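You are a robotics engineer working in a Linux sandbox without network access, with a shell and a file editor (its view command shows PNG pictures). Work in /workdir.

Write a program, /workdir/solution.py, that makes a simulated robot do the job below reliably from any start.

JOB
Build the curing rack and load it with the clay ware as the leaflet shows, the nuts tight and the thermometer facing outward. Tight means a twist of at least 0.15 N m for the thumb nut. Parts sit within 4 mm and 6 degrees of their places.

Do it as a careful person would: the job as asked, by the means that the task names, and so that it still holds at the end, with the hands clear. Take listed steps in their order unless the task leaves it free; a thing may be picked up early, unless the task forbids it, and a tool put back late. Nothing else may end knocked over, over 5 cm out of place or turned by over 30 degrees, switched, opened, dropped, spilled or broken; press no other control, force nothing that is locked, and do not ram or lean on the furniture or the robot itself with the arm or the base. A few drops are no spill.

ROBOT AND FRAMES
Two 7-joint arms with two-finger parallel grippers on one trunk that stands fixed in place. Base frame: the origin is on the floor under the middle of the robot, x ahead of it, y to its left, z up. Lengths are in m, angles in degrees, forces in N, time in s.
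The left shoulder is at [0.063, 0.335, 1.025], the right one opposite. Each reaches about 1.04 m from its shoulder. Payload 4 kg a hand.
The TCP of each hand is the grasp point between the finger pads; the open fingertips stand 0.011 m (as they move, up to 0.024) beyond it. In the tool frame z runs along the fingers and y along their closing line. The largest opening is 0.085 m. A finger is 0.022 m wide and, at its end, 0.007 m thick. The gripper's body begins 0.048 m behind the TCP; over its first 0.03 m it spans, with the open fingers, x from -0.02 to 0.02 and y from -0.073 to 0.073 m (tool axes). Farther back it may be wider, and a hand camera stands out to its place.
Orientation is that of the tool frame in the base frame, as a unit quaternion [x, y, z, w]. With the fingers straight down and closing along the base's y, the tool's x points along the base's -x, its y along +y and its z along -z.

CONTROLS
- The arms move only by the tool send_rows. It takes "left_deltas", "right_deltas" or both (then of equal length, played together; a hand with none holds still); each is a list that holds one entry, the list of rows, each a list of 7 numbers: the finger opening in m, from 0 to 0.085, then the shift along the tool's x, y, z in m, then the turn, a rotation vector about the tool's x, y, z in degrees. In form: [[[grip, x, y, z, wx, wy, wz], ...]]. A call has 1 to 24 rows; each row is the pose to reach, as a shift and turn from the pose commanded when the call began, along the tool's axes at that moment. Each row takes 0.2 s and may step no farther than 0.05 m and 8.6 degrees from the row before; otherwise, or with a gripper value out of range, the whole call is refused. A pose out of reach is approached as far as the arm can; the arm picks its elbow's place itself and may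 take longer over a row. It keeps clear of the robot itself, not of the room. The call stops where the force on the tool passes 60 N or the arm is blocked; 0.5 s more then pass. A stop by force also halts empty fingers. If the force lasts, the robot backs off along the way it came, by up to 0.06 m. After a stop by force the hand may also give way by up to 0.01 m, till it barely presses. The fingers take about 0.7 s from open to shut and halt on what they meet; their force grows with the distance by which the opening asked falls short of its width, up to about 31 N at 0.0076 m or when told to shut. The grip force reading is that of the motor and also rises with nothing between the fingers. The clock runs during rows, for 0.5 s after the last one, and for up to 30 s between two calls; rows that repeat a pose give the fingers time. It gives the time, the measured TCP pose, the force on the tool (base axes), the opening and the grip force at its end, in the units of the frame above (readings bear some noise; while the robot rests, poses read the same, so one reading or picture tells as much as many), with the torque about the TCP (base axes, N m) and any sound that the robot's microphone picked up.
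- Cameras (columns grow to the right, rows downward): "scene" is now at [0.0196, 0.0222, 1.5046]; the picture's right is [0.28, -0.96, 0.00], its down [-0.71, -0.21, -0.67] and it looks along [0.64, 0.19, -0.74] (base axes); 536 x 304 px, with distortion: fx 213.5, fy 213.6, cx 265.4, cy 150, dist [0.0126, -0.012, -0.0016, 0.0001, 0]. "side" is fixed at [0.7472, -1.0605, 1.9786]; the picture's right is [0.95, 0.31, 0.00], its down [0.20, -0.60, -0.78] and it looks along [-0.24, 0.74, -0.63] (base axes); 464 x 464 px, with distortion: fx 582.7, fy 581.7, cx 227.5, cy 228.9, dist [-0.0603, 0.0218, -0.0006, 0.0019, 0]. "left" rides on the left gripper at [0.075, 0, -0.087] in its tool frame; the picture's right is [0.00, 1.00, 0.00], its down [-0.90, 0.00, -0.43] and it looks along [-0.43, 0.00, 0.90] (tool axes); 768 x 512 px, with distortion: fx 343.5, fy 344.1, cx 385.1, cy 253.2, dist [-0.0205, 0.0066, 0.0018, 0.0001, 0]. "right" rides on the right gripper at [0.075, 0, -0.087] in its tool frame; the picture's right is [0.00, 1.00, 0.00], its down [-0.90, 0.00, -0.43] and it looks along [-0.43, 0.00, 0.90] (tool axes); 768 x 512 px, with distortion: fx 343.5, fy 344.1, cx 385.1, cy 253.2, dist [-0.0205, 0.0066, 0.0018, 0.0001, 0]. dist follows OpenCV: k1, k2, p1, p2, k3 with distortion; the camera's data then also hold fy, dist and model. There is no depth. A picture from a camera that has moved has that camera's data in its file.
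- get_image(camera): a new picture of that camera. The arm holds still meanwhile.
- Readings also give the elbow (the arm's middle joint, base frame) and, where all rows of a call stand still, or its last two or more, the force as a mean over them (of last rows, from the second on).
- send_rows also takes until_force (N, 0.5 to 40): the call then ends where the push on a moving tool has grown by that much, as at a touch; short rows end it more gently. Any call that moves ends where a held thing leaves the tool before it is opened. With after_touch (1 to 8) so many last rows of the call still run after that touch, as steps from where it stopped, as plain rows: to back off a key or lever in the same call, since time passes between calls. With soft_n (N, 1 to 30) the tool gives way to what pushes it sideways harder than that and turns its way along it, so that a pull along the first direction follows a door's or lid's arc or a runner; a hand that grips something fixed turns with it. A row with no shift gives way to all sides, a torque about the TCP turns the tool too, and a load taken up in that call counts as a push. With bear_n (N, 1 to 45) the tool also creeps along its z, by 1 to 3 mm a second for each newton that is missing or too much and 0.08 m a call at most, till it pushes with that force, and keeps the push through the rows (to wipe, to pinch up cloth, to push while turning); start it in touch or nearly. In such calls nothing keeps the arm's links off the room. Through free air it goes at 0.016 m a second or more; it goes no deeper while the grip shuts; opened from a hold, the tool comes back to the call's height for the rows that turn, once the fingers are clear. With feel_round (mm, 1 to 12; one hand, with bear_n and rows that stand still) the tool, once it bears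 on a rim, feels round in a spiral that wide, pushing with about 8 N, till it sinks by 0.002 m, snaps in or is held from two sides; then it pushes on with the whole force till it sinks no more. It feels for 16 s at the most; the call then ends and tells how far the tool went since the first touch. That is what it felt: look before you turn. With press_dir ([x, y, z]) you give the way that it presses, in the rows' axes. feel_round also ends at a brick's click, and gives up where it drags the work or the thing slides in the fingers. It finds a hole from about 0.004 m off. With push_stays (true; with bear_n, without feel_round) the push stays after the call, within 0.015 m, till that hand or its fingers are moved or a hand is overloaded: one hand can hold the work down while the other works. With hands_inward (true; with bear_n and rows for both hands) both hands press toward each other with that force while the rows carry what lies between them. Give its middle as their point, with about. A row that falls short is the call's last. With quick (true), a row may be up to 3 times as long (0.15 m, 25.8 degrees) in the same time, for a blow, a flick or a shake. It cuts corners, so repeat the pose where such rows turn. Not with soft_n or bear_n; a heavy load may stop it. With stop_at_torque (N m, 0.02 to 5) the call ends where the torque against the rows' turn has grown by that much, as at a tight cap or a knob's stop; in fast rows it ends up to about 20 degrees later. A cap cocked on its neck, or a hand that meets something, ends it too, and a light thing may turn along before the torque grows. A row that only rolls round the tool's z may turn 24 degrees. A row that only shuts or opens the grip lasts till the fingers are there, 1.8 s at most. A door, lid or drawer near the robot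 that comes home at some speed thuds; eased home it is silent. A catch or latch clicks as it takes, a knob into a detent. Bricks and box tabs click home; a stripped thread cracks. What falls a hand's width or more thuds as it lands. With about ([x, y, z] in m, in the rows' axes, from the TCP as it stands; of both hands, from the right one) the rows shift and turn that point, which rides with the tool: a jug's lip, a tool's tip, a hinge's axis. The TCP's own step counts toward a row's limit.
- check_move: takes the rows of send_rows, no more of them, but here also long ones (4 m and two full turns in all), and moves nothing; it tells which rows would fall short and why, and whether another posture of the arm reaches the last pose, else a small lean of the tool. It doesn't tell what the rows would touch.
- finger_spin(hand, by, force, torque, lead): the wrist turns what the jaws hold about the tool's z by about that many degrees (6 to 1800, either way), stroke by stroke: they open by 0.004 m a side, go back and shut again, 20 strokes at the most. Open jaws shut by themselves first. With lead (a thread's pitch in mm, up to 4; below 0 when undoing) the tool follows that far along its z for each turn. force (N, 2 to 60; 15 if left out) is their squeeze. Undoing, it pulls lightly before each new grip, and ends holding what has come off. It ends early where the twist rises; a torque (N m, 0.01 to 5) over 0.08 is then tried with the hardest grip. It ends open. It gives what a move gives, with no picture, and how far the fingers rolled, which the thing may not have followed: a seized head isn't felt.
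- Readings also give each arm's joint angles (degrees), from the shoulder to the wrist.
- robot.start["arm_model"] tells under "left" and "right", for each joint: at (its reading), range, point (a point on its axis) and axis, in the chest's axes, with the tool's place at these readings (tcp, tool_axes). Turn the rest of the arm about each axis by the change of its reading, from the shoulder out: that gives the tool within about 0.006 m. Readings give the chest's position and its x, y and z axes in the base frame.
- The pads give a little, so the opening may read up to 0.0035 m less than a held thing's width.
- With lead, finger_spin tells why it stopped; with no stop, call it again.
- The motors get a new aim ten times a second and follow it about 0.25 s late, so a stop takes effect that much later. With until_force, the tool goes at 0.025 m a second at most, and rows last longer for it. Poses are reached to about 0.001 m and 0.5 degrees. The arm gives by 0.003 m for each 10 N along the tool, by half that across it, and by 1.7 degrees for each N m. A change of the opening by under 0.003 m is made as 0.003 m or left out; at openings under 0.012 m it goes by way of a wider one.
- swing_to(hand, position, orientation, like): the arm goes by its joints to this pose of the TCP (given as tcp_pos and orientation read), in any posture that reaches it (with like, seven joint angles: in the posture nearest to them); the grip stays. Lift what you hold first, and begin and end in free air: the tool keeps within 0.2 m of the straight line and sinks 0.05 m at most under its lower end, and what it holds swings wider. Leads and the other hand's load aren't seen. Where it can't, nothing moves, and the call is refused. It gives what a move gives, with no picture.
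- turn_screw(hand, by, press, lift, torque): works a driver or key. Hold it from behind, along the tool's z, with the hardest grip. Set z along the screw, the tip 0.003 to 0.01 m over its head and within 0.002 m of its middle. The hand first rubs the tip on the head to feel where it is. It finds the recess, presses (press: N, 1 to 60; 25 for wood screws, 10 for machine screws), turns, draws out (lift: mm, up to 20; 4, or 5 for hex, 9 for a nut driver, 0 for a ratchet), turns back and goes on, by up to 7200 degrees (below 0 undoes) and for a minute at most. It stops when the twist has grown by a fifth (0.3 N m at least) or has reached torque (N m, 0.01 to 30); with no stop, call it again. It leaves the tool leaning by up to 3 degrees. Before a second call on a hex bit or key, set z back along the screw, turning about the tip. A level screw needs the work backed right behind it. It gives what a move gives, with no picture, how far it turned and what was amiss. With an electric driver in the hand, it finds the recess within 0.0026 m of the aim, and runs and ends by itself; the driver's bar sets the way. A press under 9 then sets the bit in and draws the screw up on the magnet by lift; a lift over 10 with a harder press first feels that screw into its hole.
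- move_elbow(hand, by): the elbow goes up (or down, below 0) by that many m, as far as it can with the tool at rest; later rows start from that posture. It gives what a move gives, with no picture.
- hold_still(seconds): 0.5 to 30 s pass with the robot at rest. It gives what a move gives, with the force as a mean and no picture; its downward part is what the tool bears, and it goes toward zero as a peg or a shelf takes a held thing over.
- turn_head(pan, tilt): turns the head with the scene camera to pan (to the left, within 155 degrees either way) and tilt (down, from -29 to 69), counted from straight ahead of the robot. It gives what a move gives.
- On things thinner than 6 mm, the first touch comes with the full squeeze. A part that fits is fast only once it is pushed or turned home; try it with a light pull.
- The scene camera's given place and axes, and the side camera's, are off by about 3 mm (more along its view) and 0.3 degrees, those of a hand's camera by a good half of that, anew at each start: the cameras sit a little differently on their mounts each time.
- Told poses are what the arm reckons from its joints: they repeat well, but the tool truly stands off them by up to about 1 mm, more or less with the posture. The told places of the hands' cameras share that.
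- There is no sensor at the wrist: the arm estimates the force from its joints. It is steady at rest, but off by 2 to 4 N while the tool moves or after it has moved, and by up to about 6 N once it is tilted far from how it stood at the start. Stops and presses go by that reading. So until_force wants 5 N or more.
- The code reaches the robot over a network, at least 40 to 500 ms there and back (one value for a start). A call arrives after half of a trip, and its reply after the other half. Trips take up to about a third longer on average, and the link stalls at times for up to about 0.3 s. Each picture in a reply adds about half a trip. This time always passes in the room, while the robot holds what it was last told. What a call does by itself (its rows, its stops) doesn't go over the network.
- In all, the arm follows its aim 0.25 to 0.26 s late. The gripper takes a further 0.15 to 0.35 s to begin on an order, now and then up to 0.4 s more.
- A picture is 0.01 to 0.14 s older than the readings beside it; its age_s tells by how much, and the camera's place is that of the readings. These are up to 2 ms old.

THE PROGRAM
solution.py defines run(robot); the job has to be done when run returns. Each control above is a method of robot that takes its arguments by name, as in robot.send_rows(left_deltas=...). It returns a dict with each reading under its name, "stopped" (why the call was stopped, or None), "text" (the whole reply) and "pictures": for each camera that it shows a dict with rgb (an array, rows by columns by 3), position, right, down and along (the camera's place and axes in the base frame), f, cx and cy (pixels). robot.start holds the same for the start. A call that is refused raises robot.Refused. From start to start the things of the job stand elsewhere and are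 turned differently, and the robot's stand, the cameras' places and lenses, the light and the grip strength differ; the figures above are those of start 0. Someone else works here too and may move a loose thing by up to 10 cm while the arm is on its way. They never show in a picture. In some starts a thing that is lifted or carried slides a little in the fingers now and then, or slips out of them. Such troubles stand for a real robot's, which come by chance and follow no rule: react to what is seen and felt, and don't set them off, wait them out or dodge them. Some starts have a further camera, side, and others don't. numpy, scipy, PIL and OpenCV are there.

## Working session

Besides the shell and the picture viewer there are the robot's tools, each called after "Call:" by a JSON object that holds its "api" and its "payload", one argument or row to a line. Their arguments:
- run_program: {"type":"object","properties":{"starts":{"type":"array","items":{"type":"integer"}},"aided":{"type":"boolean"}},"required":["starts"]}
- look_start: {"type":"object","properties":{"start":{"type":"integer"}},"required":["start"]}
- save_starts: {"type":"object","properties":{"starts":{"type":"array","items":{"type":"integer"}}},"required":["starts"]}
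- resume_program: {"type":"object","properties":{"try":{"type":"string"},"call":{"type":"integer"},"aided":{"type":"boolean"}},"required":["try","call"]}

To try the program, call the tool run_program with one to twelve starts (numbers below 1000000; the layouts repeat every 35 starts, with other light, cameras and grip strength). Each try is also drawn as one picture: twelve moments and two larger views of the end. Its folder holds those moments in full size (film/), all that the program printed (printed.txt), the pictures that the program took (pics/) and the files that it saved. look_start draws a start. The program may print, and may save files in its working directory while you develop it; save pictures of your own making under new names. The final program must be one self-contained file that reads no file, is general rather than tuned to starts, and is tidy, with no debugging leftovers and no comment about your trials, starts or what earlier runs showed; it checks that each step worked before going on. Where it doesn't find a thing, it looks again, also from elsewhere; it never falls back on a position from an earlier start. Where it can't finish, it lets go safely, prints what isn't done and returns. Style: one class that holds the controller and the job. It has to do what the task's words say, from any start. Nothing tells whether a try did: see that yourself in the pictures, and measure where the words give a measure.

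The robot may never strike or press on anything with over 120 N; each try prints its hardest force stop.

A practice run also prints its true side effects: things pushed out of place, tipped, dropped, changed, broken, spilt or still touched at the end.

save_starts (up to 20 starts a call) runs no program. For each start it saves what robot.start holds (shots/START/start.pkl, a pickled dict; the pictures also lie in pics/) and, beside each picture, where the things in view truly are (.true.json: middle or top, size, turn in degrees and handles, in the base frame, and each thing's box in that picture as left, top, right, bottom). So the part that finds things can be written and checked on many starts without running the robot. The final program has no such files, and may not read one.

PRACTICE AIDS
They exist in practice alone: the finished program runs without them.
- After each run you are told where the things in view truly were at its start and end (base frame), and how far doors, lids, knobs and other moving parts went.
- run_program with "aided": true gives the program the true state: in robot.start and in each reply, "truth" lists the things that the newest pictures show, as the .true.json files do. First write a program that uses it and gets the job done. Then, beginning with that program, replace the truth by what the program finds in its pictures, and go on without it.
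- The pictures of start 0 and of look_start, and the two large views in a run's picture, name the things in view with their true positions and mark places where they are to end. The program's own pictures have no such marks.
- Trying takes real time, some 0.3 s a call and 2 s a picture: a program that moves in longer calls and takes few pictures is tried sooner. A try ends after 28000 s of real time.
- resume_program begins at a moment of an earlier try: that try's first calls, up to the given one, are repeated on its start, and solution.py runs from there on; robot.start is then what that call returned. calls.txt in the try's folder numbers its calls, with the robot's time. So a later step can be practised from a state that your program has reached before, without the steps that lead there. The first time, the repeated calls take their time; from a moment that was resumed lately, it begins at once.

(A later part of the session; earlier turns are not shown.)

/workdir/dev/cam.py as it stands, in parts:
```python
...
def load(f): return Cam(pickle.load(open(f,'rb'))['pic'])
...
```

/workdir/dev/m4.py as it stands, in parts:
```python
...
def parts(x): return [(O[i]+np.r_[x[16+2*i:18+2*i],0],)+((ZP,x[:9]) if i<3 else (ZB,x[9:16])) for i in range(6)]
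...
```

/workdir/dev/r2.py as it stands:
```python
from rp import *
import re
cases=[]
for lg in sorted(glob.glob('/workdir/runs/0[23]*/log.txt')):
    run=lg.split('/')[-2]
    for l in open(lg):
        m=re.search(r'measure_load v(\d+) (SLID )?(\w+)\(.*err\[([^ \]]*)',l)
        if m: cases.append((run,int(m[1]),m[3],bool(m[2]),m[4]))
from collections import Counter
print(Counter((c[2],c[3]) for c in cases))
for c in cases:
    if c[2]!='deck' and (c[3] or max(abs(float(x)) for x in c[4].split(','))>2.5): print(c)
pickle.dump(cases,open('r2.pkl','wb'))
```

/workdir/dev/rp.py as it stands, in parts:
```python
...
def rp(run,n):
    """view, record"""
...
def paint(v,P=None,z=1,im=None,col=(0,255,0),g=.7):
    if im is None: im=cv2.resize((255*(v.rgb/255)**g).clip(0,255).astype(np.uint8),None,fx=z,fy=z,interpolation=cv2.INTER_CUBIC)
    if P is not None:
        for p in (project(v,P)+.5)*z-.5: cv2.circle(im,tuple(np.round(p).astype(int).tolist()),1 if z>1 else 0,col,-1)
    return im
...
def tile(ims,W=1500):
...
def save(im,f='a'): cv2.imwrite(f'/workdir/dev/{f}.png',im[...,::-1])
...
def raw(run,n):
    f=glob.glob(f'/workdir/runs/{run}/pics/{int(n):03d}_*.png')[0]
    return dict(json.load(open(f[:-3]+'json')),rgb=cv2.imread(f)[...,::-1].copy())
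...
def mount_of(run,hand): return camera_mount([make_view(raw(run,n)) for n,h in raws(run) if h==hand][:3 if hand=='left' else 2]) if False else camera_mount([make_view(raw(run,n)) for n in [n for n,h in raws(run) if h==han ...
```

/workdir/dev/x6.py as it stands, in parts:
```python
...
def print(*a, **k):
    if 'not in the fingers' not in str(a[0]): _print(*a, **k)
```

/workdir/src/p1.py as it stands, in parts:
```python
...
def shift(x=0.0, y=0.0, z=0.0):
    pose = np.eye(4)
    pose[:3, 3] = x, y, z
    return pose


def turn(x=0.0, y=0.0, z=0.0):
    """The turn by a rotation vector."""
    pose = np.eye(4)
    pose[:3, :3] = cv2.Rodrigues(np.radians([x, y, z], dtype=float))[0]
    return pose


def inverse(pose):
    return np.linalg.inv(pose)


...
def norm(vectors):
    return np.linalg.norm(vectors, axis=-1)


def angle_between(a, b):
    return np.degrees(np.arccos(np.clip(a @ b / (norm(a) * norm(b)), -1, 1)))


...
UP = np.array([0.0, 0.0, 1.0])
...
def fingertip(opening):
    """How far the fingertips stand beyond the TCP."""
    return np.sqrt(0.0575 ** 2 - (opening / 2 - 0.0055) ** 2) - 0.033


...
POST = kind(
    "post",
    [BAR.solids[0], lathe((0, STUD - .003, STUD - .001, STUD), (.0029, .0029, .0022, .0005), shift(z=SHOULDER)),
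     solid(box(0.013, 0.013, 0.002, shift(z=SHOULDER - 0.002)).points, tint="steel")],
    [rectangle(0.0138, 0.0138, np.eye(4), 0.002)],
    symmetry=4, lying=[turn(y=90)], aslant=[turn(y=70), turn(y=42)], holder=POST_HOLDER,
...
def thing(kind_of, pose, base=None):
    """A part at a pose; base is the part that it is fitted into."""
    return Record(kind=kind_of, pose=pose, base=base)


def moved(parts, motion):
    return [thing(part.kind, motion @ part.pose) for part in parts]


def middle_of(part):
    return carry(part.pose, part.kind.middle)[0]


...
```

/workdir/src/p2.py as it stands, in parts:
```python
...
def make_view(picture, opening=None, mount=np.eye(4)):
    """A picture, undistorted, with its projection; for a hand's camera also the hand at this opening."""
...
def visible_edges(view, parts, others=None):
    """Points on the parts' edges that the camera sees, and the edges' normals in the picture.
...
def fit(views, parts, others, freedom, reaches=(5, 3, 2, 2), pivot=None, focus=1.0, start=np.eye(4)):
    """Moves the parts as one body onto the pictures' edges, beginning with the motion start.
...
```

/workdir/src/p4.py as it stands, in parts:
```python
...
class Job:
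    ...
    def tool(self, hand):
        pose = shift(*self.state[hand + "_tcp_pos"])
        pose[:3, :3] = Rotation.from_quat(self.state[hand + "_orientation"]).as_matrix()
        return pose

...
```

```bash
cd /workdir/dev && export OMP_NUM_THREADS=1 OPENBLAS_NUM_THREADS=1 && sed -i "s#runs/0\[23\]\*#runs/0[234]*#" r2.py && python3 r2.py | cut -c1-200 | grep -v "'nut'\|'pot'\|'beaker'" | head -70; grep -n "" ../runs/041_start114/calls.txt | sed -n 136,196p | cut -c1-170
```

```text
('020_start0', 62, 'post', True, '-0.9,1.4,2.5')
('020_start0', 63, 'post', True, '0.3,0.3,-1.0')
('020_start0', 70, 'post', True, '0.7,-0.7,1.7')
('020_start0', 71, 'post', True, '0.5,0.6,-0.5')
('020_start14', 52, 'post', True, '-2.4,2.2,0.6')
('020_start14', 53, 'post', True, '0.2,0.9,0.5')
('020_start14', 69, 'post', True, '0.9,0.8,-3.7')
('020_start14', 70, 'post', False, '1.2,0.5,-3.3')
('020_start14', 71, 'post', False, '1.2,0.5,-3.2')
('020_start14', 72, 'post', False, '-0.5,1.7,-3.5')
('020_start14', 73, 'post', False, '0.4,1.4,-3.6')
('020_start14', 92, 'post', True, '-0.0,-0.0,-1.7')
('020_start5', 36, 'post', True, '-0.6,-1.1,-4.3')
('020_start5', 37, 'post', False, '0.2,-1.4,-4.8')
('020_start5', 38, 'post', False, '0.0,-1.4,-5.1')
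('020_start5', 39, 'post', False, '-0.6,-1.2,-4.1')
('020_start5', 40, 'post', False, '0.3,-0.6,-4.8')
('020_start5', 41, 'post', False, '-1.1,-1.1,-4.0')
('020_start5', 42, 'post', False, '-1.2,-0.9,-4.3')
('020_start5', 43, 'post', False, '0.0,-0.8,-4.1')
('020_start5', 44, 'post', False, '-1.2,-0.8,-4.4')
('020_start5', 45, 'post', False, '-1.1,-0.8,-4.5')
('025_start3', 50, 'post', True, '0.2,0.5,-3.3')
('025_start3', 51, 'post', False, '0.8,0.7,-3.6')
('025_start3', 52, 'post', False, '0.9,0.8,-4.1')
('025_start3', 53, 'post', False, '0.7,0.7,-4.0')
('025_start3', 54, 'post', False, '0.3,1.1,-3.9')
('025_start3', 55, 'post', False, '0.2,0.2,-3.9')
('025_start3', 56, 'post', False, '1.1,0.0,-3.7')
('025_start3', 57, 'post', False, '0.4,0.9,-3.5')
('025_start3', 58, 'post', False, '1.1,0.2,-3.5')
('025_start3', 59, 'post', False, '1.1,0.4,-3.9')
('025_start3', 60, 'post', False, '0.1,1.0,-4.3')
('025_start3', 61, 'post', False, '0.6,0.6,-3.7')
('025_start3', 62, 'post', False, '0.8,0.7,-4.4')
('025_start3', 63, 'post', False, '0.2,0.8,-3.5')
('025_start3', 64, 'post', False, '1.0,0.7,-3.5')
('025_start3', 65, 'post', False, '0.4,1.0,-4.3')
('025_start3', 66, 'post', False, '1.5,0.5,-4.5')
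('025_start3', 67, 'post', False, '1.3,0.3,-4.4')
('025_start3', 68, 'post', False, '0.5,0.6,-4.4')
('025_start3', 69, 'post', False, '1.2,0.3,-3.6')
('025_start3', 70, 'post', False, '0.1,-0.2,-3.7')
('028_start0', 33, 'post', True, '1.2,-0.5,1.2')
('028_start14', 56, 'post', True, '-0.2,1.4,0.4')
('034_start0', 167, 'thermometer', False, '0.3,-0.4,-2.7')
('034_start0', 185, 'thermometer', False, '1.3,-0.8,-2.7')
('034_start0', 190, 'thermometer', False, '-1.6,0.6,-2.6')
('034_start0', 201, 'thermometer', False, '-0.9,-0.0,-2.6')
('034_start0', 248, 'thermometer', False, '0.7,1.4,-2.6')
('034_start0', 253, 'thermometer', True, '-0.1,2.6,-2.7')
('034_start0', 257, 'thermometer', True, '0.0,2.3,-3.2')
('034_start0', 262, 'thermometer', True, '0.1,2.6,-3.5')
('034_start0', 267, 'thermometer', True, '-0.1,2.0,-4.3')
('034_start0', 271, 'thermometer', False, '2.2,0.1,-2.9')
('034_start0', 286, 'thermometer', False, '-0.5,-0.9,-2.6')
('034_start0', 292, 'thermometer', False, '-0.5,-1.0,-3.0')
('034_start14', 43, 'post', True, '-1.8,1.4,-3.2')
('034_start14', 46, 'post', True, '-1.3,1.8,-1.0')
('036_start20', 64, 'post', True, '0.5,0.2,-2.2')
('036_start20', 69, 'post', False, '9.1,-9.6,0.9')
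('036_start20', 80, 'post', False, '9.2,-9.4,0.5')
('036_start20', 92, 'post', False, '9.0,-10.6,1.9')
('036_start20', 105, 'post', False, '9.4,-9.2,1.0')
('036_start20', 120, 'post', False, '9.1,-9.7,0.0')
('036_start20', 148, 'post', False, '10.3,-10.1,1.3')
('036_start3', 169, 'post', True, '-0.1,0.7,0.0')
('036_start3', 173, 'post', True, '-0.5,0.8,-1.1')
('036_start3', 193, 'post', False, '0.3,0.6,-2.6')
('036_start3', 197, 'post', False, '0.3,1.5,-2.6')
136:136 283.7 s send_rows
137:137 284.9 s send_rows
138:138 286.7 s send_rows
139:139 288.0 s send_rows
140:140 289.2 s send_rows
141:141 290.8 s send_rows
142:142 292.1 s send_rows
143:143 293.7 s send_rows
144:144 294.1 s get_image
145:145 296.1 s send_rows
146:146 296.5 s get_image
147:147 298.1 s send_rows
148:148 298.4 s get_image
149:149 301.9 s send_rows
150:150 303.6 s send_rows
151:151 305.4 s send_rows
152:152 307.9 s send_rows
153:153 308.1 s get_image
154:154 310.5 s send_rows
155:155 310.9 s get_image
156:156 312.3 s send_rows
157:157 315.6 s send_rows
158:158 315.9 s get_image
159:159 318.6 s send_rows
160:160 322.9 s send_rows
161:161 323.2 s get_image
162:162 326.1 s send_rows
163:163 331.3 s swing_to
164:164 332.9 s send_rows
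165:165 333.2 s get_image
166:166 341.2 s send_rows
167:167 345.1 s swing_to
168:168 346.9 s send_rows
169:169 347.2 s get_image
170:170 356.8 s send_rows
171:171 357.1 s get_image
172:172 362.4 s send_rows
173:173 362.9 s get_image
174:174 368.5 s send_rows
175:175 368.8 s get_image
176:176 385.4 s send_rows
177:177 388.6 s swing_to
178:178 390.2 s send_rows
179:179 390.6 s get_image
180:180 398.4 s send_rows
181:181 402.4 s swing_to
182:182 404.0 s send_rows
183:183 404.3 s get_image
184:184 411.5 s send_rows
185:185 415.2 s swing_to
186:186 417.2 s send_rows
187:187 417.5 s get_image
188:188 422.1 s send_rows
189:189 422.4 s get_image
190:190 437.9 s send_rows
191:191 438.2 s get_image
192:192 455.6 s send_rows
193:193 455.9 s get_image
194:194 463.3 s send_rows
195:195 467.2 s swing_to
196:196 468.8 s send_rows
```

```bash
cd /workdir/runs/041_start114 && ls; ls pics | grep png | sed -n 1,200p | tr '\n' ' '; echo; sed -n 85,135p calls.txt | tr '\n' ';'; cat printed.txt | head -30
```

```text
calls.txt
film
film.png
pics
printed.txt
solution.py
000_left.png 000_right.png 000_scene.png 000_side.png 005_scene.png 010_left.png 015_left.png 020_left.png 029_right.png 034_right.png 044_left.png 047_left.png 050_left.png 055_left.png 058_left.png 063_left.png 066_left.png 075_right.png 078_right.png 083_right.png 085_right.png 090_right.png 092_right.png 097_right.png 101_right.png 105_right.png 108_right.png 112_right.png 115_right.png 123_left.png 128_left.png 132_left.png 136_left.png 140_left.png 143_left.png 145_left.png 147_left.png 149_left.png 174_left.png 176_left.png 178_left.png 184_left.png 186_left.png 189_left.png 193_left.png 197_left.png 202_left.png 204_left.png 207_left.png 209_left.png 214_left.png 218_left.png 223_left.png 225_left.png 228_left.png 230_left.png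 235_left.png 239_left.png 241_left.png 244_left.png 249_left.png 253_left.png 255_left.png 257_left.png 260_left.png 267_right.png 275_left.png 279_left.png 282_left.png 285_left.png 288_left.png 290_left.png 294_left.png 303_left.png 307_left.png 311_left.png 316_left.png 318_left.png 320_left.png 322_left.png 327_left.png 331_left.png 333_left.png 337_left.png 339_left.png 342_left.png 344_left.png 347_left.png 349_left.png 351_left.png 359_left.png 364_left.png 368_left.png 370_left.png 372_left.png 374_left.png 379_left.png 383_left.png 385_left.png 387_left.png 389_left.png 394_left.png 398_left.png 400_left.png 402_left.png 404_left.png 408_left.png 412_left.png 416_left.png 418_left.png 421_left.png 424_left.png 428_left.png 432_left.png 434_left.png 437_left.png 439_left.png 442_left.png 446_left.png 450_left.png 453_left.png 455_left.png 457_left.png 461_left.png 465_left.png 469_left.png 471_left.png 
85 191.5 s get_image;86 194.4 s send_rows;87 196.1 s send_rows;88 198.2 s send_rows;89 198.6 s get_image;90 204.3 s send_rows;91 204.7 s get_image;92 208.2 s send_rows;93 213.6 s swing_to;94 215.2 s send_rows;95 216.6 s send_rows;96 219.3 s swing_to;97 220.9 s send_rows;98 221.2 s get_image;99 222.6 s send_rows;100 226.5 s swing_to;101 228.2 s send_rows;102 228.5 s get_image;103 230.7 s send_rows;104 235.2 s swing_to;105 237.3 s send_rows;106 237.6 s get_image;107 239.1 s send_rows;108 242.3 s send_rows;109 242.7 s get_image;110 244.6 s send_rows;111 248.7 s send_rows;112 253.1 s send_rows;113 253.4 s get_image;114 255.6 s send_rows;115 255.8 s get_image;116 257.7 s send_rows;117 258.0 s get_image;118 259.8 s send_rows;119 260.1 s get_image;120 261.9 s send_rows;121 262.2 s get_image;122 263.9 s send_rows;123 265.8 s send_rows;124 267.0 s send_rows;125 268.2 s send_rows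;126 269.8 s send_rows;127 271.1 s send_rows;128 272.4 s send_rows;129 274.1 s send_rows;130 275.3 s send_rows;131 276.6 s send_rows;132 278.3 s send_rows;133 279.5 s send_rows;134 280.7 s send_rows;135 282.5 s send_rows;trying again: no hand can bring the post to its seat
trying again: the post is not in the fingers as it should be
trying again: no hand can bring the post to its seat
trying again: no hand can bring the post to its seat
not done: a post can't be fitted; still to be fitted: pot, post, post, post, post, deck, nut, nut, nut, nut, beaker, beaker, beaker, thermometer
```

```bash
cd /workdir/runs && grep -h -B1 -A12 "measure_load.*SLID post" 03[6-9]*/log.txt 040*/log.txt | grep -v "measure_seat" | cut -c1-170 | head -120
```

```text
  404.2 c211   set_down
  405.8 c213    measure_load v64 SLID post(0.3305,-0.0008,0.9308 y-49.3 t83.2) err[0.5,0.2,-2.2 y3.7 T80] q0.90/1.39 in[ 5.4  0.  23. ]
  409.8 c215    order until_fo=6.0 -> the force on the tool changed by as much as was a  z0.9446 F[0.6, 0.1, -3.7] w0.0141
  413.6 c217   inspect post(0.3302,0.0004,0.9214 y115.0 t90.4)
  418.3 c219    examine v65x1 post(0.3199,0.0109,0.9230 y32.1 t89.2) err[-10.1,9.9,1.0 y-12.9 T90] q1.51 s1.00
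  422.5 c221    examine v66x2 post(0.3197,0.0104,0.9227 y57.0 t90.6) err[-10.3,9.4,0.7 y12.0 T90] q1.42 s1.00
  422.5 c221  fill OPEN post cpu 50
  422.5 c221   next_move right cost0.2 pitch90 post(0.3300,0.0000,0.9219 y-45.0 t90.0)
  422.5 c221   pick post(0.3197,0.0104,0.9227 y57.0 t90.6) right
  426.9 c223    examine v67x1 post(0.3196,0.0105,0.9252 y8.9 t87.0) err[-10.4,9.5,3.2 y-36.1 T90] q1.42 s1.00
  431.2 c225    order until_fo=8.0 ->None  z0.9425 F[-1.3, -2.8, -1.1] w0.04
  431.2 c226    examine v68x2 post(0.3199,0.0104,0.9244 y20.7 t87.9) err[-10.1,9.4,2.4 y-24.3 T90] q1.31 s1.00
  435.4 c228     order until_fo=14.0 ->None  z0.9791 F[0.3, -1.6, -0.9] w0.0141
  435.4 c228    lift v68 e[-0.1  0.3 -0.2] w0.0141 F29.6 tilt5 right
--
 1168.9 c503    lift v168 e[ 0.3 -0.8 -0.3] w0.0141 F25.7 tilt0 left
 1170.4 c505   measure_load v169 SLID post(0.6089,0.2047,1.0430 y-1.2 t0.5) err[-0.1,0.7,0.0 y0.8 T0] q1.39/1.96 in[ 6.9  0.  11.5]
 1170.4 c505   seek pan(0.5378,0.0888,0.9288 y89.0 t0.0)
 1183.6 c510    candidates v170 1.53pan(0.4654,-0.1380,0.9282 y95.9 t0.0)
 1183.6 c510    inspect pan(0.4654,-0.1380,0.9282 y95.9 t0.0)
 1191.7 c514     examine v171x1 pan(0.4645,-0.1384,0.9272 y96.0 t0.0) err[1.5,1.6,-1.8 y0.0 T0] q1.83 s0.94
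 1196.0 c516     examine v172x2 pan(0.4645,-0.1385,0.9275 y96.0 t0.0) err[1.5,1.5,-1.5 y-0.0 T0] q1.86 s0.88
 1196.0 c516  !! fill RuntimeError('the rack was not where it was expected')
 1196.0 c516  empty_hand
 1196.0 c516   set_down
 1209.7 c520     order  ->None crash, crash, crash, thud, thud, thud, thud z0.9989 F[-1.6, 3.3, 1.5] w0.0141
 1210.8 c521     order  ->None thud z0.999 F[-3.9, 8.9, -0.3] w0.0141
 1210.8 c522    measure_load v173 SLID post(0.3275,0.0838,0.9859 y0.4 t1.5) err[-0.5,0.8,-1.1 y0.4 T1] q0.83/1.46 in[ 5.6  0.  13.4]
 1214.4 c524    order until_fo=6.0 -> the force on the tool changed by as much as was a  z0.991 F[0.6, -1.4, 0.2] w0.0141
 1218.4 c526   next_move right cost0.1 pitch-0 direct
 1218.4 c526   pick post(0.3334,0.0746,0.9777 y0.0 t1.5) right
 1234.2 c533    examine v174x1 post(0.3346,0.0745,0.9790 y-1.5 t0.0) err[0.6,1.5,-0.0 y-1.5 T0] q1.60 s1.00
 1238.9 c535    order until_fo=8.0 ->None  z0.9968 F[-3.0, 0.3, 0.3] w0.0405
 1238.9 c536    examine v175x2 post(0.3346,0.0750,0.9795 y-1.1 t0.0) err[0.6,2.0,0.5 y-1.1 T0] q1.47 s1.00
 1240.5 c537    order until_fo=8.0 ->None  z0.9983 F[-1.6, 0.1, 0.2] w0.0405
 1240.5 c538    examine v176x2 post(0.3347,0.0740,0.9774 y-0.5 t0.0) err[0.7,1.0,-1.6 y-0.5 T0] q1.51 s1.00
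 1242.0 c539    order until_fo=8.0 ->None  z0.9962 F[-1.1, -0.2, 0.6] w0.0405
 1242.0 c540    examine v177x2 post(0.3338,0.0712,0.9699 y-7.2 t0.0) err[-0.2,-1.8,-9.1 y-7.2 T0] q1.31 s1.00
 1244.8 c541  fill OPEN post cpu 189
 1244.8 c541   next_move left cost0.1 pitch-0 direct
--
 1389.4 c566   set_down
 1392.6 c568    measure_load v159 SLID post(0.3285,0.0033,0.9435 y-89.2 t85.2) err[-1.5,6.3,-4.5 y0.8 T84] q0.70/1.20 in[11.8  0.4  7.3]
 1395.8 c570    order until_fo=6.0 -> the force on the tool changed by as much as was a  z0.9416 F[0.1, 1.0, 0.6] w0.0141
 1399.4 c572   inspect post(0.3305,-0.0008,0.9301 y-34.4 t90.0)
 1402.8 c574    examine v160x1 post(0.3300,-0.0066,0.9219 y-89.7 t90.0) err[-1.0,-0.6,-0.1 y0.3 T90] q1.21 s1.00
 1407.6 c576    examine v161x2 post(0.3299,-0.0062,0.9219 y-89.8 t90.0) err[-1.1,-0.2,-0.1 y0.2 T90] q1.39 s1.00
 1407.6 c576  fill OPEN post cpu 333
 1407.6 c576   next_move left cost2.8 pitch60 direct
 1407.6 c576   pick post(0.3299,-0.0062,0.9219 y-89.8 t90.0) left
 1412.7 c578    examine v162x1 post(0.3297,-0.0064,0.9219 y-89.8 t90.0) err[-1.3,-0.4,-0.1 y0.2 T90] q1.43 s1.00
 1417.0 c580    order until_fo=8.0 ->None  z0.944 F[-0.7, 1.0, 0.8] w0.04
 1417.0 c581    examine v163x2 post(0.3299,-0.0061,0.9219 y-89.6 t90.0) err[-1.1,-0.1,-0.1 y0.4 T90] q1.37 s1.00
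 1418.3 c582    order until_fo=8.0 ->None  z0.9432 F[-0.9, 1.9, 0.7] w0.04
 1418.3 c583    examine v164x2 post(0.3297,-0.0072,0.9230 y-89.8 t90.0) err[-1.3,-1.2,1.0 y0.2 T90] q1.25 s1.00
--
  297.1 c139    lift v40 e[-0.5  0.2  0.6] w0.014 F26.9 tilt0 left
  303.8 c142   measure_load v41 SLID post(0.3915,-0.0855,1.0358 y-49.9 t0.4) err[0.5,-0.5,0.8 y0.1 T0] q1.15/1.40 in[-0.4 -0.1 19.9]
  318.7 c152   order until_fo=6.0 -> the force on the tool changed by as much as was a  z0.9928 F[-1.2, -0.3, 0.0] w0.014
  322.8 c155   examine v46x1 post(0.4023,-0.0742,0.9722 y-45.8 t0.0) err[-0.7,-0.2,-0.8 y4.2 T0] q1.51 s0.60
  322.8 c155  fill SEATED post cpu 34
  322.8 c155   next_move left cost0.1 pitch10 direct
  322.8 c155   pick post(0.6252,0.5227,0.9792 y4.3 t0.0) left
  331.4 c159    examine v47x1 post(0.6265,0.5227,0.9793 y3.7 t0.0) err[1.5,-0.3,0.3 y1.7 T0] q1.94 s1.00
--
  382.3 c190    lift v56 e[ 0.2 -0.  -0.1] w0.0141 F36.6 tilt20 left
  387.1 c192   measure_load v57 SLID post(0.3211,0.1830,1.0206 y-96.6 t11.7) err[1.1,3.0,4.6 y0.4 T5] q0.64/1.26 in[-6.9  0.  32.3]
  398.0 c202   order until_fo=6.0 -> the force on the tool changed by as much as was a  z1.0318 F[-2.2, -1.5, 2.2] w0.0141
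  401.5 c205   order until_fo=6.0 -> the force on the tool changed by as much as was a  z1.0318 F[-1.3, -0.4, 0.5] w0.0141
  405.1 c208   order until_fo=6.0 -> the force on the tool changed by as much as was a  z1.0318 F[-0.2, -0.6, 0.4] w0.0141
  408.7 c211   order until_fo=6.0 -> the force on the tool changed by as much as was a  z1.0316 F[-1.2, -1.0, 1.1] w0.0141
  412.3 c214   order until_fo=6.0 -> the force on the tool changed by as much as was a  z1.032 F[-0.1, 0.7, 2.5] w0.0141
  415.8 c217   order until_fo=6.0 -> the force on the tool changed by as much as was a  z1.0316 F[-2.5, -0.3, 1.7] w0.0141
  419.4 c220   order until_fo=6.0 -> the force on the tool changed by as much as was a  z1.0316 F[-1.5, -1.7, 1.5] w0.0141
  422.0 c223   measure_load v62 SLID post(0.3233,0.1801,1.0469 y-96.7 t0.4) err[1.3,4.1,12.9 y0.3 T6] q0.67/1.36 in[-2.2  0.  25.2]
  432.1 c232   order until_fo=6.0 -> the force on the tool changed by as much as was a  z1.0176 F[-0.4, -0.8, 3.7] w0.0141
  436.2 c235   order until_fo=6.0 -> the force on the tool changed by as much as was a  z1.0172 F[0.0, -0.2, 3.4] w0.0141
  440.3 c238   order until_fo=6.0 -> the force on the tool changed by as much as was a  z1.0174 F[-1.8, -0.1, 1.8] w0.0141
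  444.3 c241   order until_fo=6.0 -> the force on the tool changed by as much as was a  z1.0175 F[-0.3, -2.2, 4.0] w0.0141
  448.6 c244   order until_fo=6.0 -> the force on the tool changed by as much as was a  z1.0174 F[-1.1, -0.3, 2.5] w0.0141
  452.7 c247   order until_fo=6.0 -> the force on the tool changed by as much as was a  z1.0172 F[-0.8, 1.0, 3.3] w0.0141
  456.9 c250   order until_fo=6.0 -> the force on the tool changed by as much as was a  z1.0179 F[-0.4, -0.5, 3.0] w0.0141
--
  508.1 c286   order until_fo=6.0 -> the force on the tool changed by as much as was a  z1.0177 F[-2.2, -1.5, 3.4] w0.0141
  510.7 c289   measure_load v67 SLID post(0.3236,0.1805,1.0360 y-96.1 t0.4) err[1.6,2.5,-3.0 y-0.1 T4] q0.71/1.31 in[-2.6 -0.  26.6]
  522.0 c299   order until_fo=6.0 -> the force on the tool changed by as much as was a  z1.0173 F[-0.4, -1.1, 2.0] w0.0141
  526.4 c302   order until_fo=6.0 -> the force on the tool changed by as much as was a  z1.0174 F[-1.7, 0.3, 2.1] w0.0141
  530.8 c305   order until_fo=6.0 -> the force on the tool changed by as much as was a  z1.0174 F[-0.4, -0.1, 1.6] w0.0141
  535.2 c308   order until_fo=6.0 -> the force on the tool changed by as much as was a  z1.0173 F[-1.1, 1.0, 1.7] w0.0141
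  539.3 c311   order until_fo=6.0 -> the force on the tool changed by as much as was a  z1.0177 F[-2.8, 0.4, 4.1] w0.0141
  543.5 c314   order until_fo=6.0 -> the force on the tool changed by as much as was a  z1.0173 F[-0.2, -0.4, 4.6] w0.0141
  547.9 c317   order until_fo=6.0 -> the force on the tool changed by as much as was a  z1.0175 F[-1.0, -0.6, 3.6] w0.0141
--
  678.8 c408   set_down
  682.6 c410    measure_load v72 SLID post(0.3313,-0.0770,0.9864 y-90.1 t4.3) err[0.3,5.0,-7.6 y-0.1 T3] q0.67/1.71 in[-7.6  0.2 28.3]
  688.2 c412    order until_fo=6.0 -> the force on the tool changed by as much as was a  z0.9884 F[-2.2, -0.7, 2.0] w0.0141
  692.2 c414   next_move left cost0.0 pitch-0 direct
  692.2 c414   pick post(0.3297,-0.0798,0.9609 y-90.2 t0.3) left
  694.8 c416    examine v73x1 post(0.3302,-0.0758,0.9609 y-88.0 t0.0) err[0.2,-40.8,38.9 y2.0 T90] q1.35 s1.00
  699.5 c418    order until_fo=8.0 ->None  z0.9785 F[-2.1, 0.3, -0.7] w0.0401
  699.5 c419    examine v74x2 post(0.3308,-0.0812,0.9793 y-90.3 t0.0) err[0.8,-46.2,57.3 y-0.3 T90] q1.07 s0.88
  701.8 c420    order until_fo=8.0 ->None  z0.997 F[-1.8, 0.9, -0.9] w0.0401
  701.8 c421    examine v75x2 NOT post(0.3308,-0.0811,0.9792 y-90.3 t0.0) err[0.8,-46.1,57.2 y-0.3 T90] q0.95 s1.00
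  704.5 c422  fill OPEN post cpu 46
  704.5 c422   next_move left cost0.0 pitch-0 direct
  704.5 c422   pick post(0.3308,-0.0811,0.9792 y-90.3 t0.0) left
  708.7 c424    examine v76x1 NOT post(0.3308,-0.0811,0.9792 y-90.3 t0.0) err[0.8,-46.1,57.2 y-0.3 T90] q0.66 s1.00
```

```bash
cd /workdir && cp solution.py /tmp/clean_v10.py && cat > solution.py <<'EOF'
def run(robot):
    s = robot.start
    r = robot.get_image(camera="left")
    print(s["left_tcp_pos"], s["left_orientation"], s["left_width"], s["left_gripper_force"], s["left_ft_force"])
    for t in r.get("truth", []):
        if t["name"] in ("square post", "blue oven pan"):
            print(t["name"], t["centre"], t["yaw"], t["tilt"])
EOF
```

```text
(no output)
```

Call:
{"api": "resume_program", "payload": {
  "try": "041_start114",
  "call": 113,
  "aided": true
}}

```text
start 114: the program ran to its end; ended at 254 s after 1 calls; force stops 0; side effects: cure post0 is still touched; picture: runs/042_start114/film.png
truly, at the start (base frame, m): blue oven pan middle [0.478, 0.087, 0.929], turned -132.0 degrees; upper deck middle [0.61, 0.438, 0.941], turned 0.0 degrees; square post middle [0.495, 0.563, 0.979], turned -90.0 degrees; square post middle [0.565, 0.563, 0.979], turned -90.0 degrees; square post middle [0.635, 0.563, 0.979], turned -90.0 degrees; square post middle [0.705, 0.563, 0.979], turned -90.0 degrees; little clay pot middle [0.483, -0.133, 0.955], turned 1.0 degrees; clay beaker middle [0.472, -0.253, 0.951], turned 156.0 degrees; little clay pot middle [0.59, -0.171, 0.955], turned -92.0 degrees; clay beaker middle [0.587, -0.265, 0.951], turned -92.0 degrees; little clay pot middle [0.694, -0.174, 0.955], turned -92.0 degrees; clay beaker middle [0.691, -0.268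, 0.951], turned -92.0 degrees; oven thermometer middle [0.716, -0.335, 0.958], turned -92.0 degrees; thumb nut middle [0.471, -0.333, 0.932], turned -92.0 degrees; thumb nut middle [0.529, -0.335, 0.932], turned -92.0 degrees; thumb nut middle [0.587, -0.336, 0.932], turned -92.0 degrees
truly, at the end (base frame, m): blue oven pan middle [0.478, 0.087, 0.929], turned -132.0 degrees; upper deck middle [0.61, 0.438, 0.941], turned 0.0 degrees; square post middle [0.601, 0.13, 1.013], turned -133.0 degrees; square post middle [0.565, 0.563, 0.979], turned -90.0 degrees; square post middle [0.635, 0.563, 0.979], turned -90.0 degrees; square post middle [0.705, 0.563, 0.979], turned -90.0 degrees; little clay pot middle [0.535, 0.149, 0.949], turned 34.0 degrees; clay beaker middle [0.472, -0.253, 0.951], turned 156.0 degrees; little clay pot middle [0.478, 0.087, 0.949], turned -89.0 degrees; clay beaker middle [0.587, -0.265, 0.951], turned -92.0 degrees; little clay pot middle [0.421, 0.025, 0.949], turned -15.0 degrees; clay beaker middle [0.691, -0.268, 0.951], turned -92.0 degrees; oven thermometer middle [0.716, -0.335, 0.958], turned -92.0 degrees; thumb nut middle [0.471, -0.333, 0.932], turned -92.0 degrees; thumb nut middle [0.529, -0.335, 0.932], turned -92.0 degrees; thumb nut middle [0.587, -0.336, 0.932], turned -92.0 degrees
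[0.5994, 0.1316, 1.0551] [0.928, -0.362, 0.081, 0.031] 0.014 33.6 [-1.0, 0.8, 2.6]
blue oven pan [0.478, 0.087, 0.929] -132.0 0
square post [0.601, 0.13, 1.013] -133.0 1
square post [0.565, 0.563, 0.979] -90.0 0
square post [0.635, 0.563, 0.979] -90.0 0
square post [0.705, 0.563, 0.979] -90.0 0
```

Call:
{"api": "resume_program", "payload": {
  "try": "041_start114",
  "call": 144,
  "aided": true
}}

```text
start 114: the program ran to its end; ended at 295 s after 1 calls; force stops 0; side effects: cure post0 is still touched; picture: runs/043_start114/film.png
truly, at the start (base frame, m): blue oven pan middle [0.478, 0.087, 0.929], turned -132.0 degrees; upper deck middle [0.61, 0.438, 0.941], turned 0.0 degrees; square post middle [0.495, 0.563, 0.979], turned -90.0 degrees; square post middle [0.565, 0.563, 0.979], turned -90.0 degrees; square post middle [0.635, 0.563, 0.979], turned -90.0 degrees; square post middle [0.705, 0.563, 0.979], turned -90.0 degrees; little clay pot middle [0.483, -0.133, 0.955], turned 1.0 degrees; clay beaker middle [0.472, -0.253, 0.951], turned 156.0 degrees; little clay pot middle [0.59, -0.171, 0.955], turned -92.0 degrees; clay beaker middle [0.587, -0.265, 0.951], turned -92.0 degrees; little clay pot middle [0.694, -0.174, 0.955], turned -92.0 degrees; clay beaker middle [0.691, -0.268, 0.951], turned -92.0 degrees; oven thermometer middle [0.716, -0.335, 0.958], turned -92.0 degrees; thumb nut middle [0.471, -0.333, 0.932], turned -92.0 degrees; thumb nut middle [0.529, -0.335, 0.932], turned -92.0 degrees; thumb nut middle [0.587, -0.336, 0.932], turned -92.0 degrees
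truly, at the end (base frame, m): blue oven pan middle [0.478, 0.087, 0.929], turned -132.0 degrees; upper deck middle [0.61, 0.438, 0.941], turned 0.0 degrees; square post middle [0.602, 0.13, 1.042], turned -132.0 degrees; square post middle [0.565, 0.563, 0.979], turned -90.0 degrees; square post middle [0.635, 0.563, 0.979], turned -90.0 degrees; square post middle [0.705, 0.563, 0.979], turned -90.0 degrees; little clay pot middle [0.535, 0.149, 0.949], turned 34.0 degrees; clay beaker middle [0.472, -0.253, 0.951], turned 156.0 degrees; little clay pot middle [0.478, 0.087, 0.949], turned -89.0 degrees; clay beaker middle [0.587, -0.265, 0.951], turned -92.0 degrees; little clay pot middle [0.421, 0.025, 0.949], turned -15.0 degrees; clay beaker middle [0.691, -0.268, 0.951], turned -92.0 degrees; oven thermometer middle [0.716, -0.335, 0.958], turned -92.0 degrees; thumb nut middle [0.471, -0.333, 0.932], turned -92.0 degrees; thumb nut middle [0.529, -0.335, 0.932], turned -92.0 degrees; thumb nut middle [0.587, -0.336, 0.932], turned -92.0 degrees
[0.5996, 0.1329, 1.0689] [0.929, -0.36, 0.08, 0.034] 0.014 33.6 [-1.1, -0.7, -1.2]
blue oven pan [0.478, 0.087, 0.929] -132.0 0
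square post [0.602, 0.13, 1.041] -132.0 1
square post [0.565, 0.563, 0.979] -90.0 0
square post [0.635, 0.563, 0.979] -90.0 0
square post [0.705, 0.563, 0.979] -90.0 0
```

Call:
{"api": "resume_program", "payload": {
  "try": "041_start114",
  "call": 150,
  "aided": true
}}

```text
start 114: the program ran to its end; ended at 304 s after 1 calls; force stops 0; side effects: cure post0 is still touched; picture: runs/044_start114/film.png
truly, at the start (base frame, m): blue oven pan middle [0.478, 0.087, 0.929], turned -132.0 degrees; upper deck middle [0.61, 0.438, 0.941], turned 0.0 degrees; square post middle [0.495, 0.563, 0.979], turned -90.0 degrees; square post middle [0.565, 0.563, 0.979], turned -90.0 degrees; square post middle [0.635, 0.563, 0.979], turned -90.0 degrees; square post middle [0.705, 0.563, 0.979], turned -90.0 degrees; little clay pot middle [0.483, -0.133, 0.955], turned 1.0 degrees; clay beaker middle [0.472, -0.253, 0.951], turned 156.0 degrees; little clay pot middle [0.59, -0.171, 0.955], turned -92.0 degrees; clay beaker middle [0.587, -0.265, 0.951], turned -92.0 degrees; little clay pot middle [0.694, -0.174, 0.955], turned -92.0 degrees; clay beaker middle [0.691, -0.268, 0.951], turned -92.0 degrees; oven thermometer middle [0.716, -0.335, 0.958], turned -92.0 degrees; thumb nut middle [0.471, -0.333, 0.932], turned -92.0 degrees; thumb nut middle [0.529, -0.335, 0.932], turned -92.0 degrees; thumb nut middle [0.587, -0.336, 0.932], turned -92.0 degrees
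truly, at the end (base frame, m): blue oven pan middle [0.478, 0.087, 0.929], turned -132.0 degrees; upper deck middle [0.61, 0.438, 0.941], turned 0.0 degrees; square post middle [0.616, 0.138, 0.997], turned -132.0 degrees; square post middle [0.565, 0.563, 0.979], turned -90.0 degrees; square post middle [0.635, 0.563, 0.979], turned -90.0 degrees; square post middle [0.705, 0.563, 0.979], turned -90.0 degrees; little clay pot middle [0.535, 0.149, 0.949], turned 34.0 degrees; clay beaker middle [0.472, -0.253, 0.951], turned 156.0 degrees; little clay pot middle [0.478, 0.087, 0.949], turned -89.0 degrees; clay beaker middle [0.587, -0.265, 0.951], turned -92.0 degrees; little clay pot middle [0.421, 0.025, 0.949], turned -15.0 degrees; clay beaker middle [0.691, -0.268, 0.951], turned -92.0 degrees; oven thermometer middle [0.716, -0.335, 0.958], turned -92.0 degrees; thumb nut middle [0.471, -0.333, 0.932], turned -92.0 degrees; thumb nut middle [0.529, -0.335, 0.932], turned -92.0 degrees; thumb nut middle [0.587, -0.336, 0.932], turned -92.0 degrees
[0.614, 0.1408, 1.0244] [0.929, -0.36, 0.077, 0.027] 0.014 33.5 [0.1, -0.1, 1.3]
blue oven pan [0.478, 0.087, 0.929] -132.0 0
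square post [0.616, 0.138, 0.997] -132.0 2
square post [0.565, 0.563, 0.979] -90.0 0
square post [0.635, 0.563, 0.979] -90.0 0
square post [0.705, 0.563, 0.979] -90.0 0
```

```bash
cd /workdir && cp /tmp/clean_v10.py solution.py && cd dev && export OMP_NUM_THREADS=1 OPENBLAS_NUM_THREADS=1 && cat > r10.py <<'EOF'
from rp import *
run='041_start114'; M=mount_of(run,'left'); ims=[]
grip=POST.grips[1]
for n,s in ((140,.024),(174,.010)):
    v=make_view(raw(run,n),.0141,M); p=thing(POST,v.tool@inverse(grip))
    pivot=v.tool@shift(z=fingertip(.014)-.01)
    print(n,'nominal centre',middle_of(p))
    for drop in np.arange(0,.042,.004):
        row=[]
        for a in (-6,-3,0,3,6):
            st=pivot@turn(y=a)@inverse(pivot)@shift(z=-drop)
            r=fit([v],[p],[],[0.0005,0.0004,0.001,0.3,1.5,0.5],(3,2,2),pivot,start=st)
            row.append(r.quality)
        print(f'{drop*1000:.0f}',np.round(row,2))
    q=moved([p],shift(z=-s))[0]
    r=fit([v],[q],[],[0.0005,0.0004,0.001,0.3,1.5,0.5],(3,2,2),pivot); q=moved([q],r.motion)[0]; print(r.quality,middle_of(q))
    ims.append(paint(v,None,3)[200*3:460*3,335*3:435*3])
    im=paint(v,visible_edges(v,[q],[])[0],3)
    ims.append(im[200*3:460*3,335*3:435*3])
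save(tile(ims,1700),'a')
EOF
python3 r10.py
```

```text
140 nominal centre [0.6009 0.1292 1.0372]
0 [0.68 0.5  0.84 0.65 1.  ]
4 [0.66 0.55 0.59 0.99 0.91]
8 [0.83 0.64 0.73 0.96 0.48]
12 [1.03 0.96 0.81 1.2  0.7 ]
16 [0.8  1.04 1.32 0.8  0.76]
20 [0.73 0.71 1.21 0.71 0.76]
24 [0.74 0.92 1.23 0.73 0.57]
28 [0.88 0.87 1.2  0.8  0.58]
32 [0.81 1.21 0.74 0.69 0.68]
36 [0.65 1.05 0.64 0.57 0.67]
40 [0.62 1.   0.54 0.6  0.56]
1.2332033001259346 [0.6009 0.1295 1.0129]
174 nominal centre [0.601  0.1306 1.0511]
0 [0.75 0.58 0.71 1.06 0.82]
4 [0.63 0.65 1.1  0.84 0.58]
8 [1.01 0.99 1.06 0.34 0.26]
12 [0.88 1.05 1.33 0.67 0.65]
16 [0.8  1.29 0.99 0.83 0.85]
20 [0.8  1.15 0.75 0.52 0.67]
24 [0.83 1.11 0.75 0.67 0.65]
28 [0.76 1.19 0.72 0.57 0.58]
32 [0.85 1.27 0.61 0.56 0.57]
36 [1.29 0.76 0.63 0.7  0.59]
40 [1.29 0.83 0.74 0.67 0.52]
1.0468394886586614 [0.601  0.1307 1.0413]
```

View /workdir/dev/a.png

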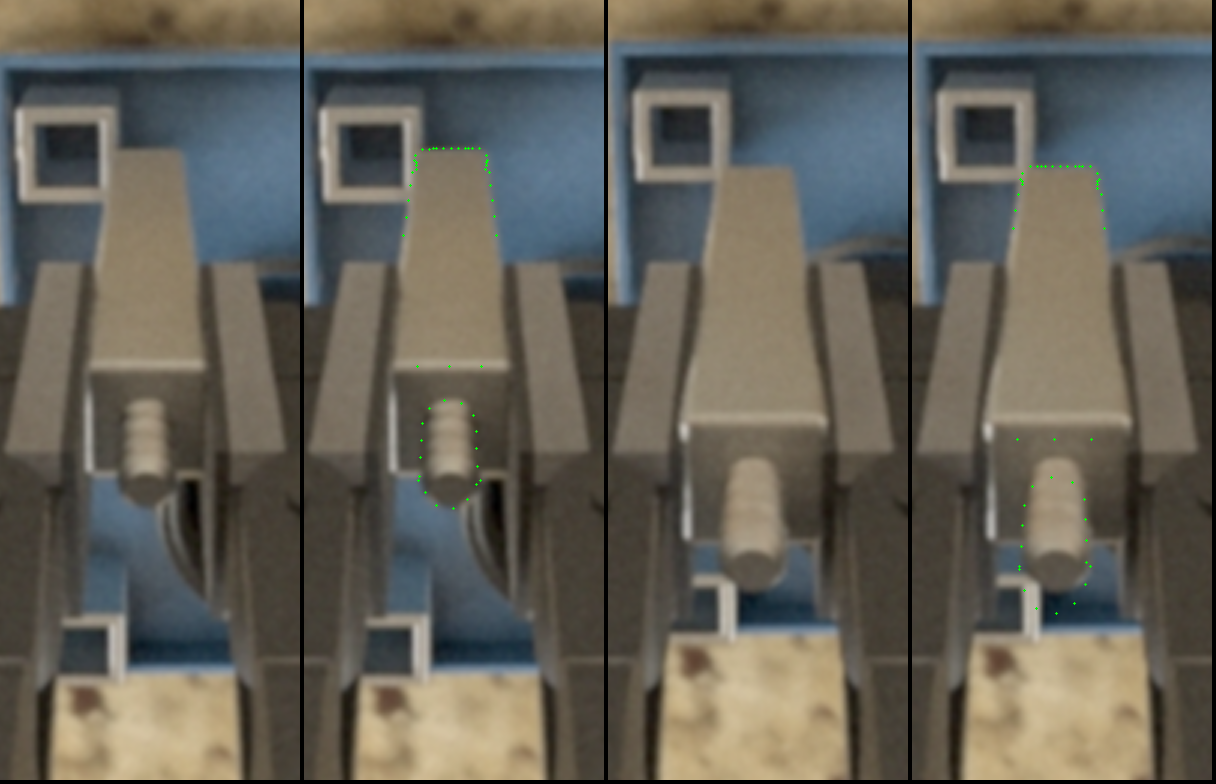

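```bash
cd /workdir/dev && export OMP_NUM_THREADS=1 OPENBLAS_NUM_THREADS=1 && cat > r11.py <<'EOF'
from rp import *
import rp as R
def cases():
    cs=[c for c in pickle.load(open('r2.pkl','rb')) if c[2]=='post']
    seen=set()
    for c in cs:
        first=(c[0],c[1]-1) not in seen; seen.add((c[0],c[1]))
        if not (c[3] or int(c[0][:3])>=28 and first): continue
        try: v,d=rp(c[0],c[1])
        except Exception as e: continue
        if not d.load or len(d.load)<4: continue
        p=d.parts[d.load[0]]; p.pose=v.tool@inverse(d.load[3])
        T=[t for t in d.true if t.kind is POST]
        t=min(T,key=lambda t:norm(middle_of(t)-middle_of(p)))
        if norm(middle_of(t)-middle_of(p))>.05: continue
        yield f'{c[0]} {c[1]}',d.picture,d.mount,p.pose,middle_of(t),t.t['tilt']
    run='041_start114'; M=mount_of(run,'left')
    for n,c in ((140,(0.601,0.13,1.013)),(174,(0.602,0.13,1.041))):
        v=make_view(raw(run,n),.0141,M)
        yield f'{run} {n}',raw(run,n),M,v.tool@inverse(POST.grips[1]),np.array(c),1
if __name__=='__main__':
    L=list(cases()); pickle.dump(L,open('r11.pkl','wb')); print(len(L))
    for name,pic,M,pose,c,tilt in L:
        v=make_view(pic,.014,M); p=thing(POST,pose); s=inverse(v.tool)[:3,:3]@(c-middle_of(p))*1000
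        if norm(s)>3.5: print(name,s.round(0),tilt,'nominal tilt',round(angle_between(pose[:3,2],UP)),'grip pitch',round(np.degrees(np.arctan2((inverse(pose)@v.tool)[2,0],-(inverse(pose)@v.tool)[2,2]))))
EOF
python3 r11.py
```

```text
115
028_start0 33 [-1.  1. 12.] 0 nominal tilt 0 grip pitch 0
036_start20 64 [-0. -1.  9.] 80 nominal tilt 90 grip pitch -100
036_start20 69 [-14.  -1.   1.] 87 nominal tilt 90 grip pitch 90
036_start20 80 [-13.  -0.   1.] 88 nominal tilt 90 grip pitch 90
036_start20 92 [-14.  -1.   2.] 87 nominal tilt 90 grip pitch 90
036_start20 105 [-13.   0.   1.] 88 nominal tilt 90 grip pitch 90
036_start20 120 [-13.  -0.   0.] 88 nominal tilt 90 grip pitch 90
036_start20 148 [-14.  -1.   2.] 87 nominal tilt 90 grip pitch 90
036_start3 169 [ 7.  1. -6.] 0 nominal tilt 1 grip pitch 0
036_start3 173 [ 6.  1. -6.] 1 nominal tilt 1 grip pitch 0
037_start20 159 [ 1. -1. -5.] 84 nominal tilt 90 grip pitch 70
038_start76 57 [-4.  1. 20.] 5 nominal tilt 0 grip pitch 20
038_start76 62 [-4.  1. 21.] 6 nominal tilt 12 grip pitch 20
038_start76 67 [3. 1. 8.] 4 nominal tilt 12 grip pitch 20
038_start76 72 [2. 1. 7.] 3 nominal tilt 11 grip pitch 20
041_start114 140 [-5. -1. 24.] 1 nominal tilt 0 grip pitch 10
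041_start114 174 [-1. -0. 10.] 1 nominal tilt 0 grip pitch 10
```

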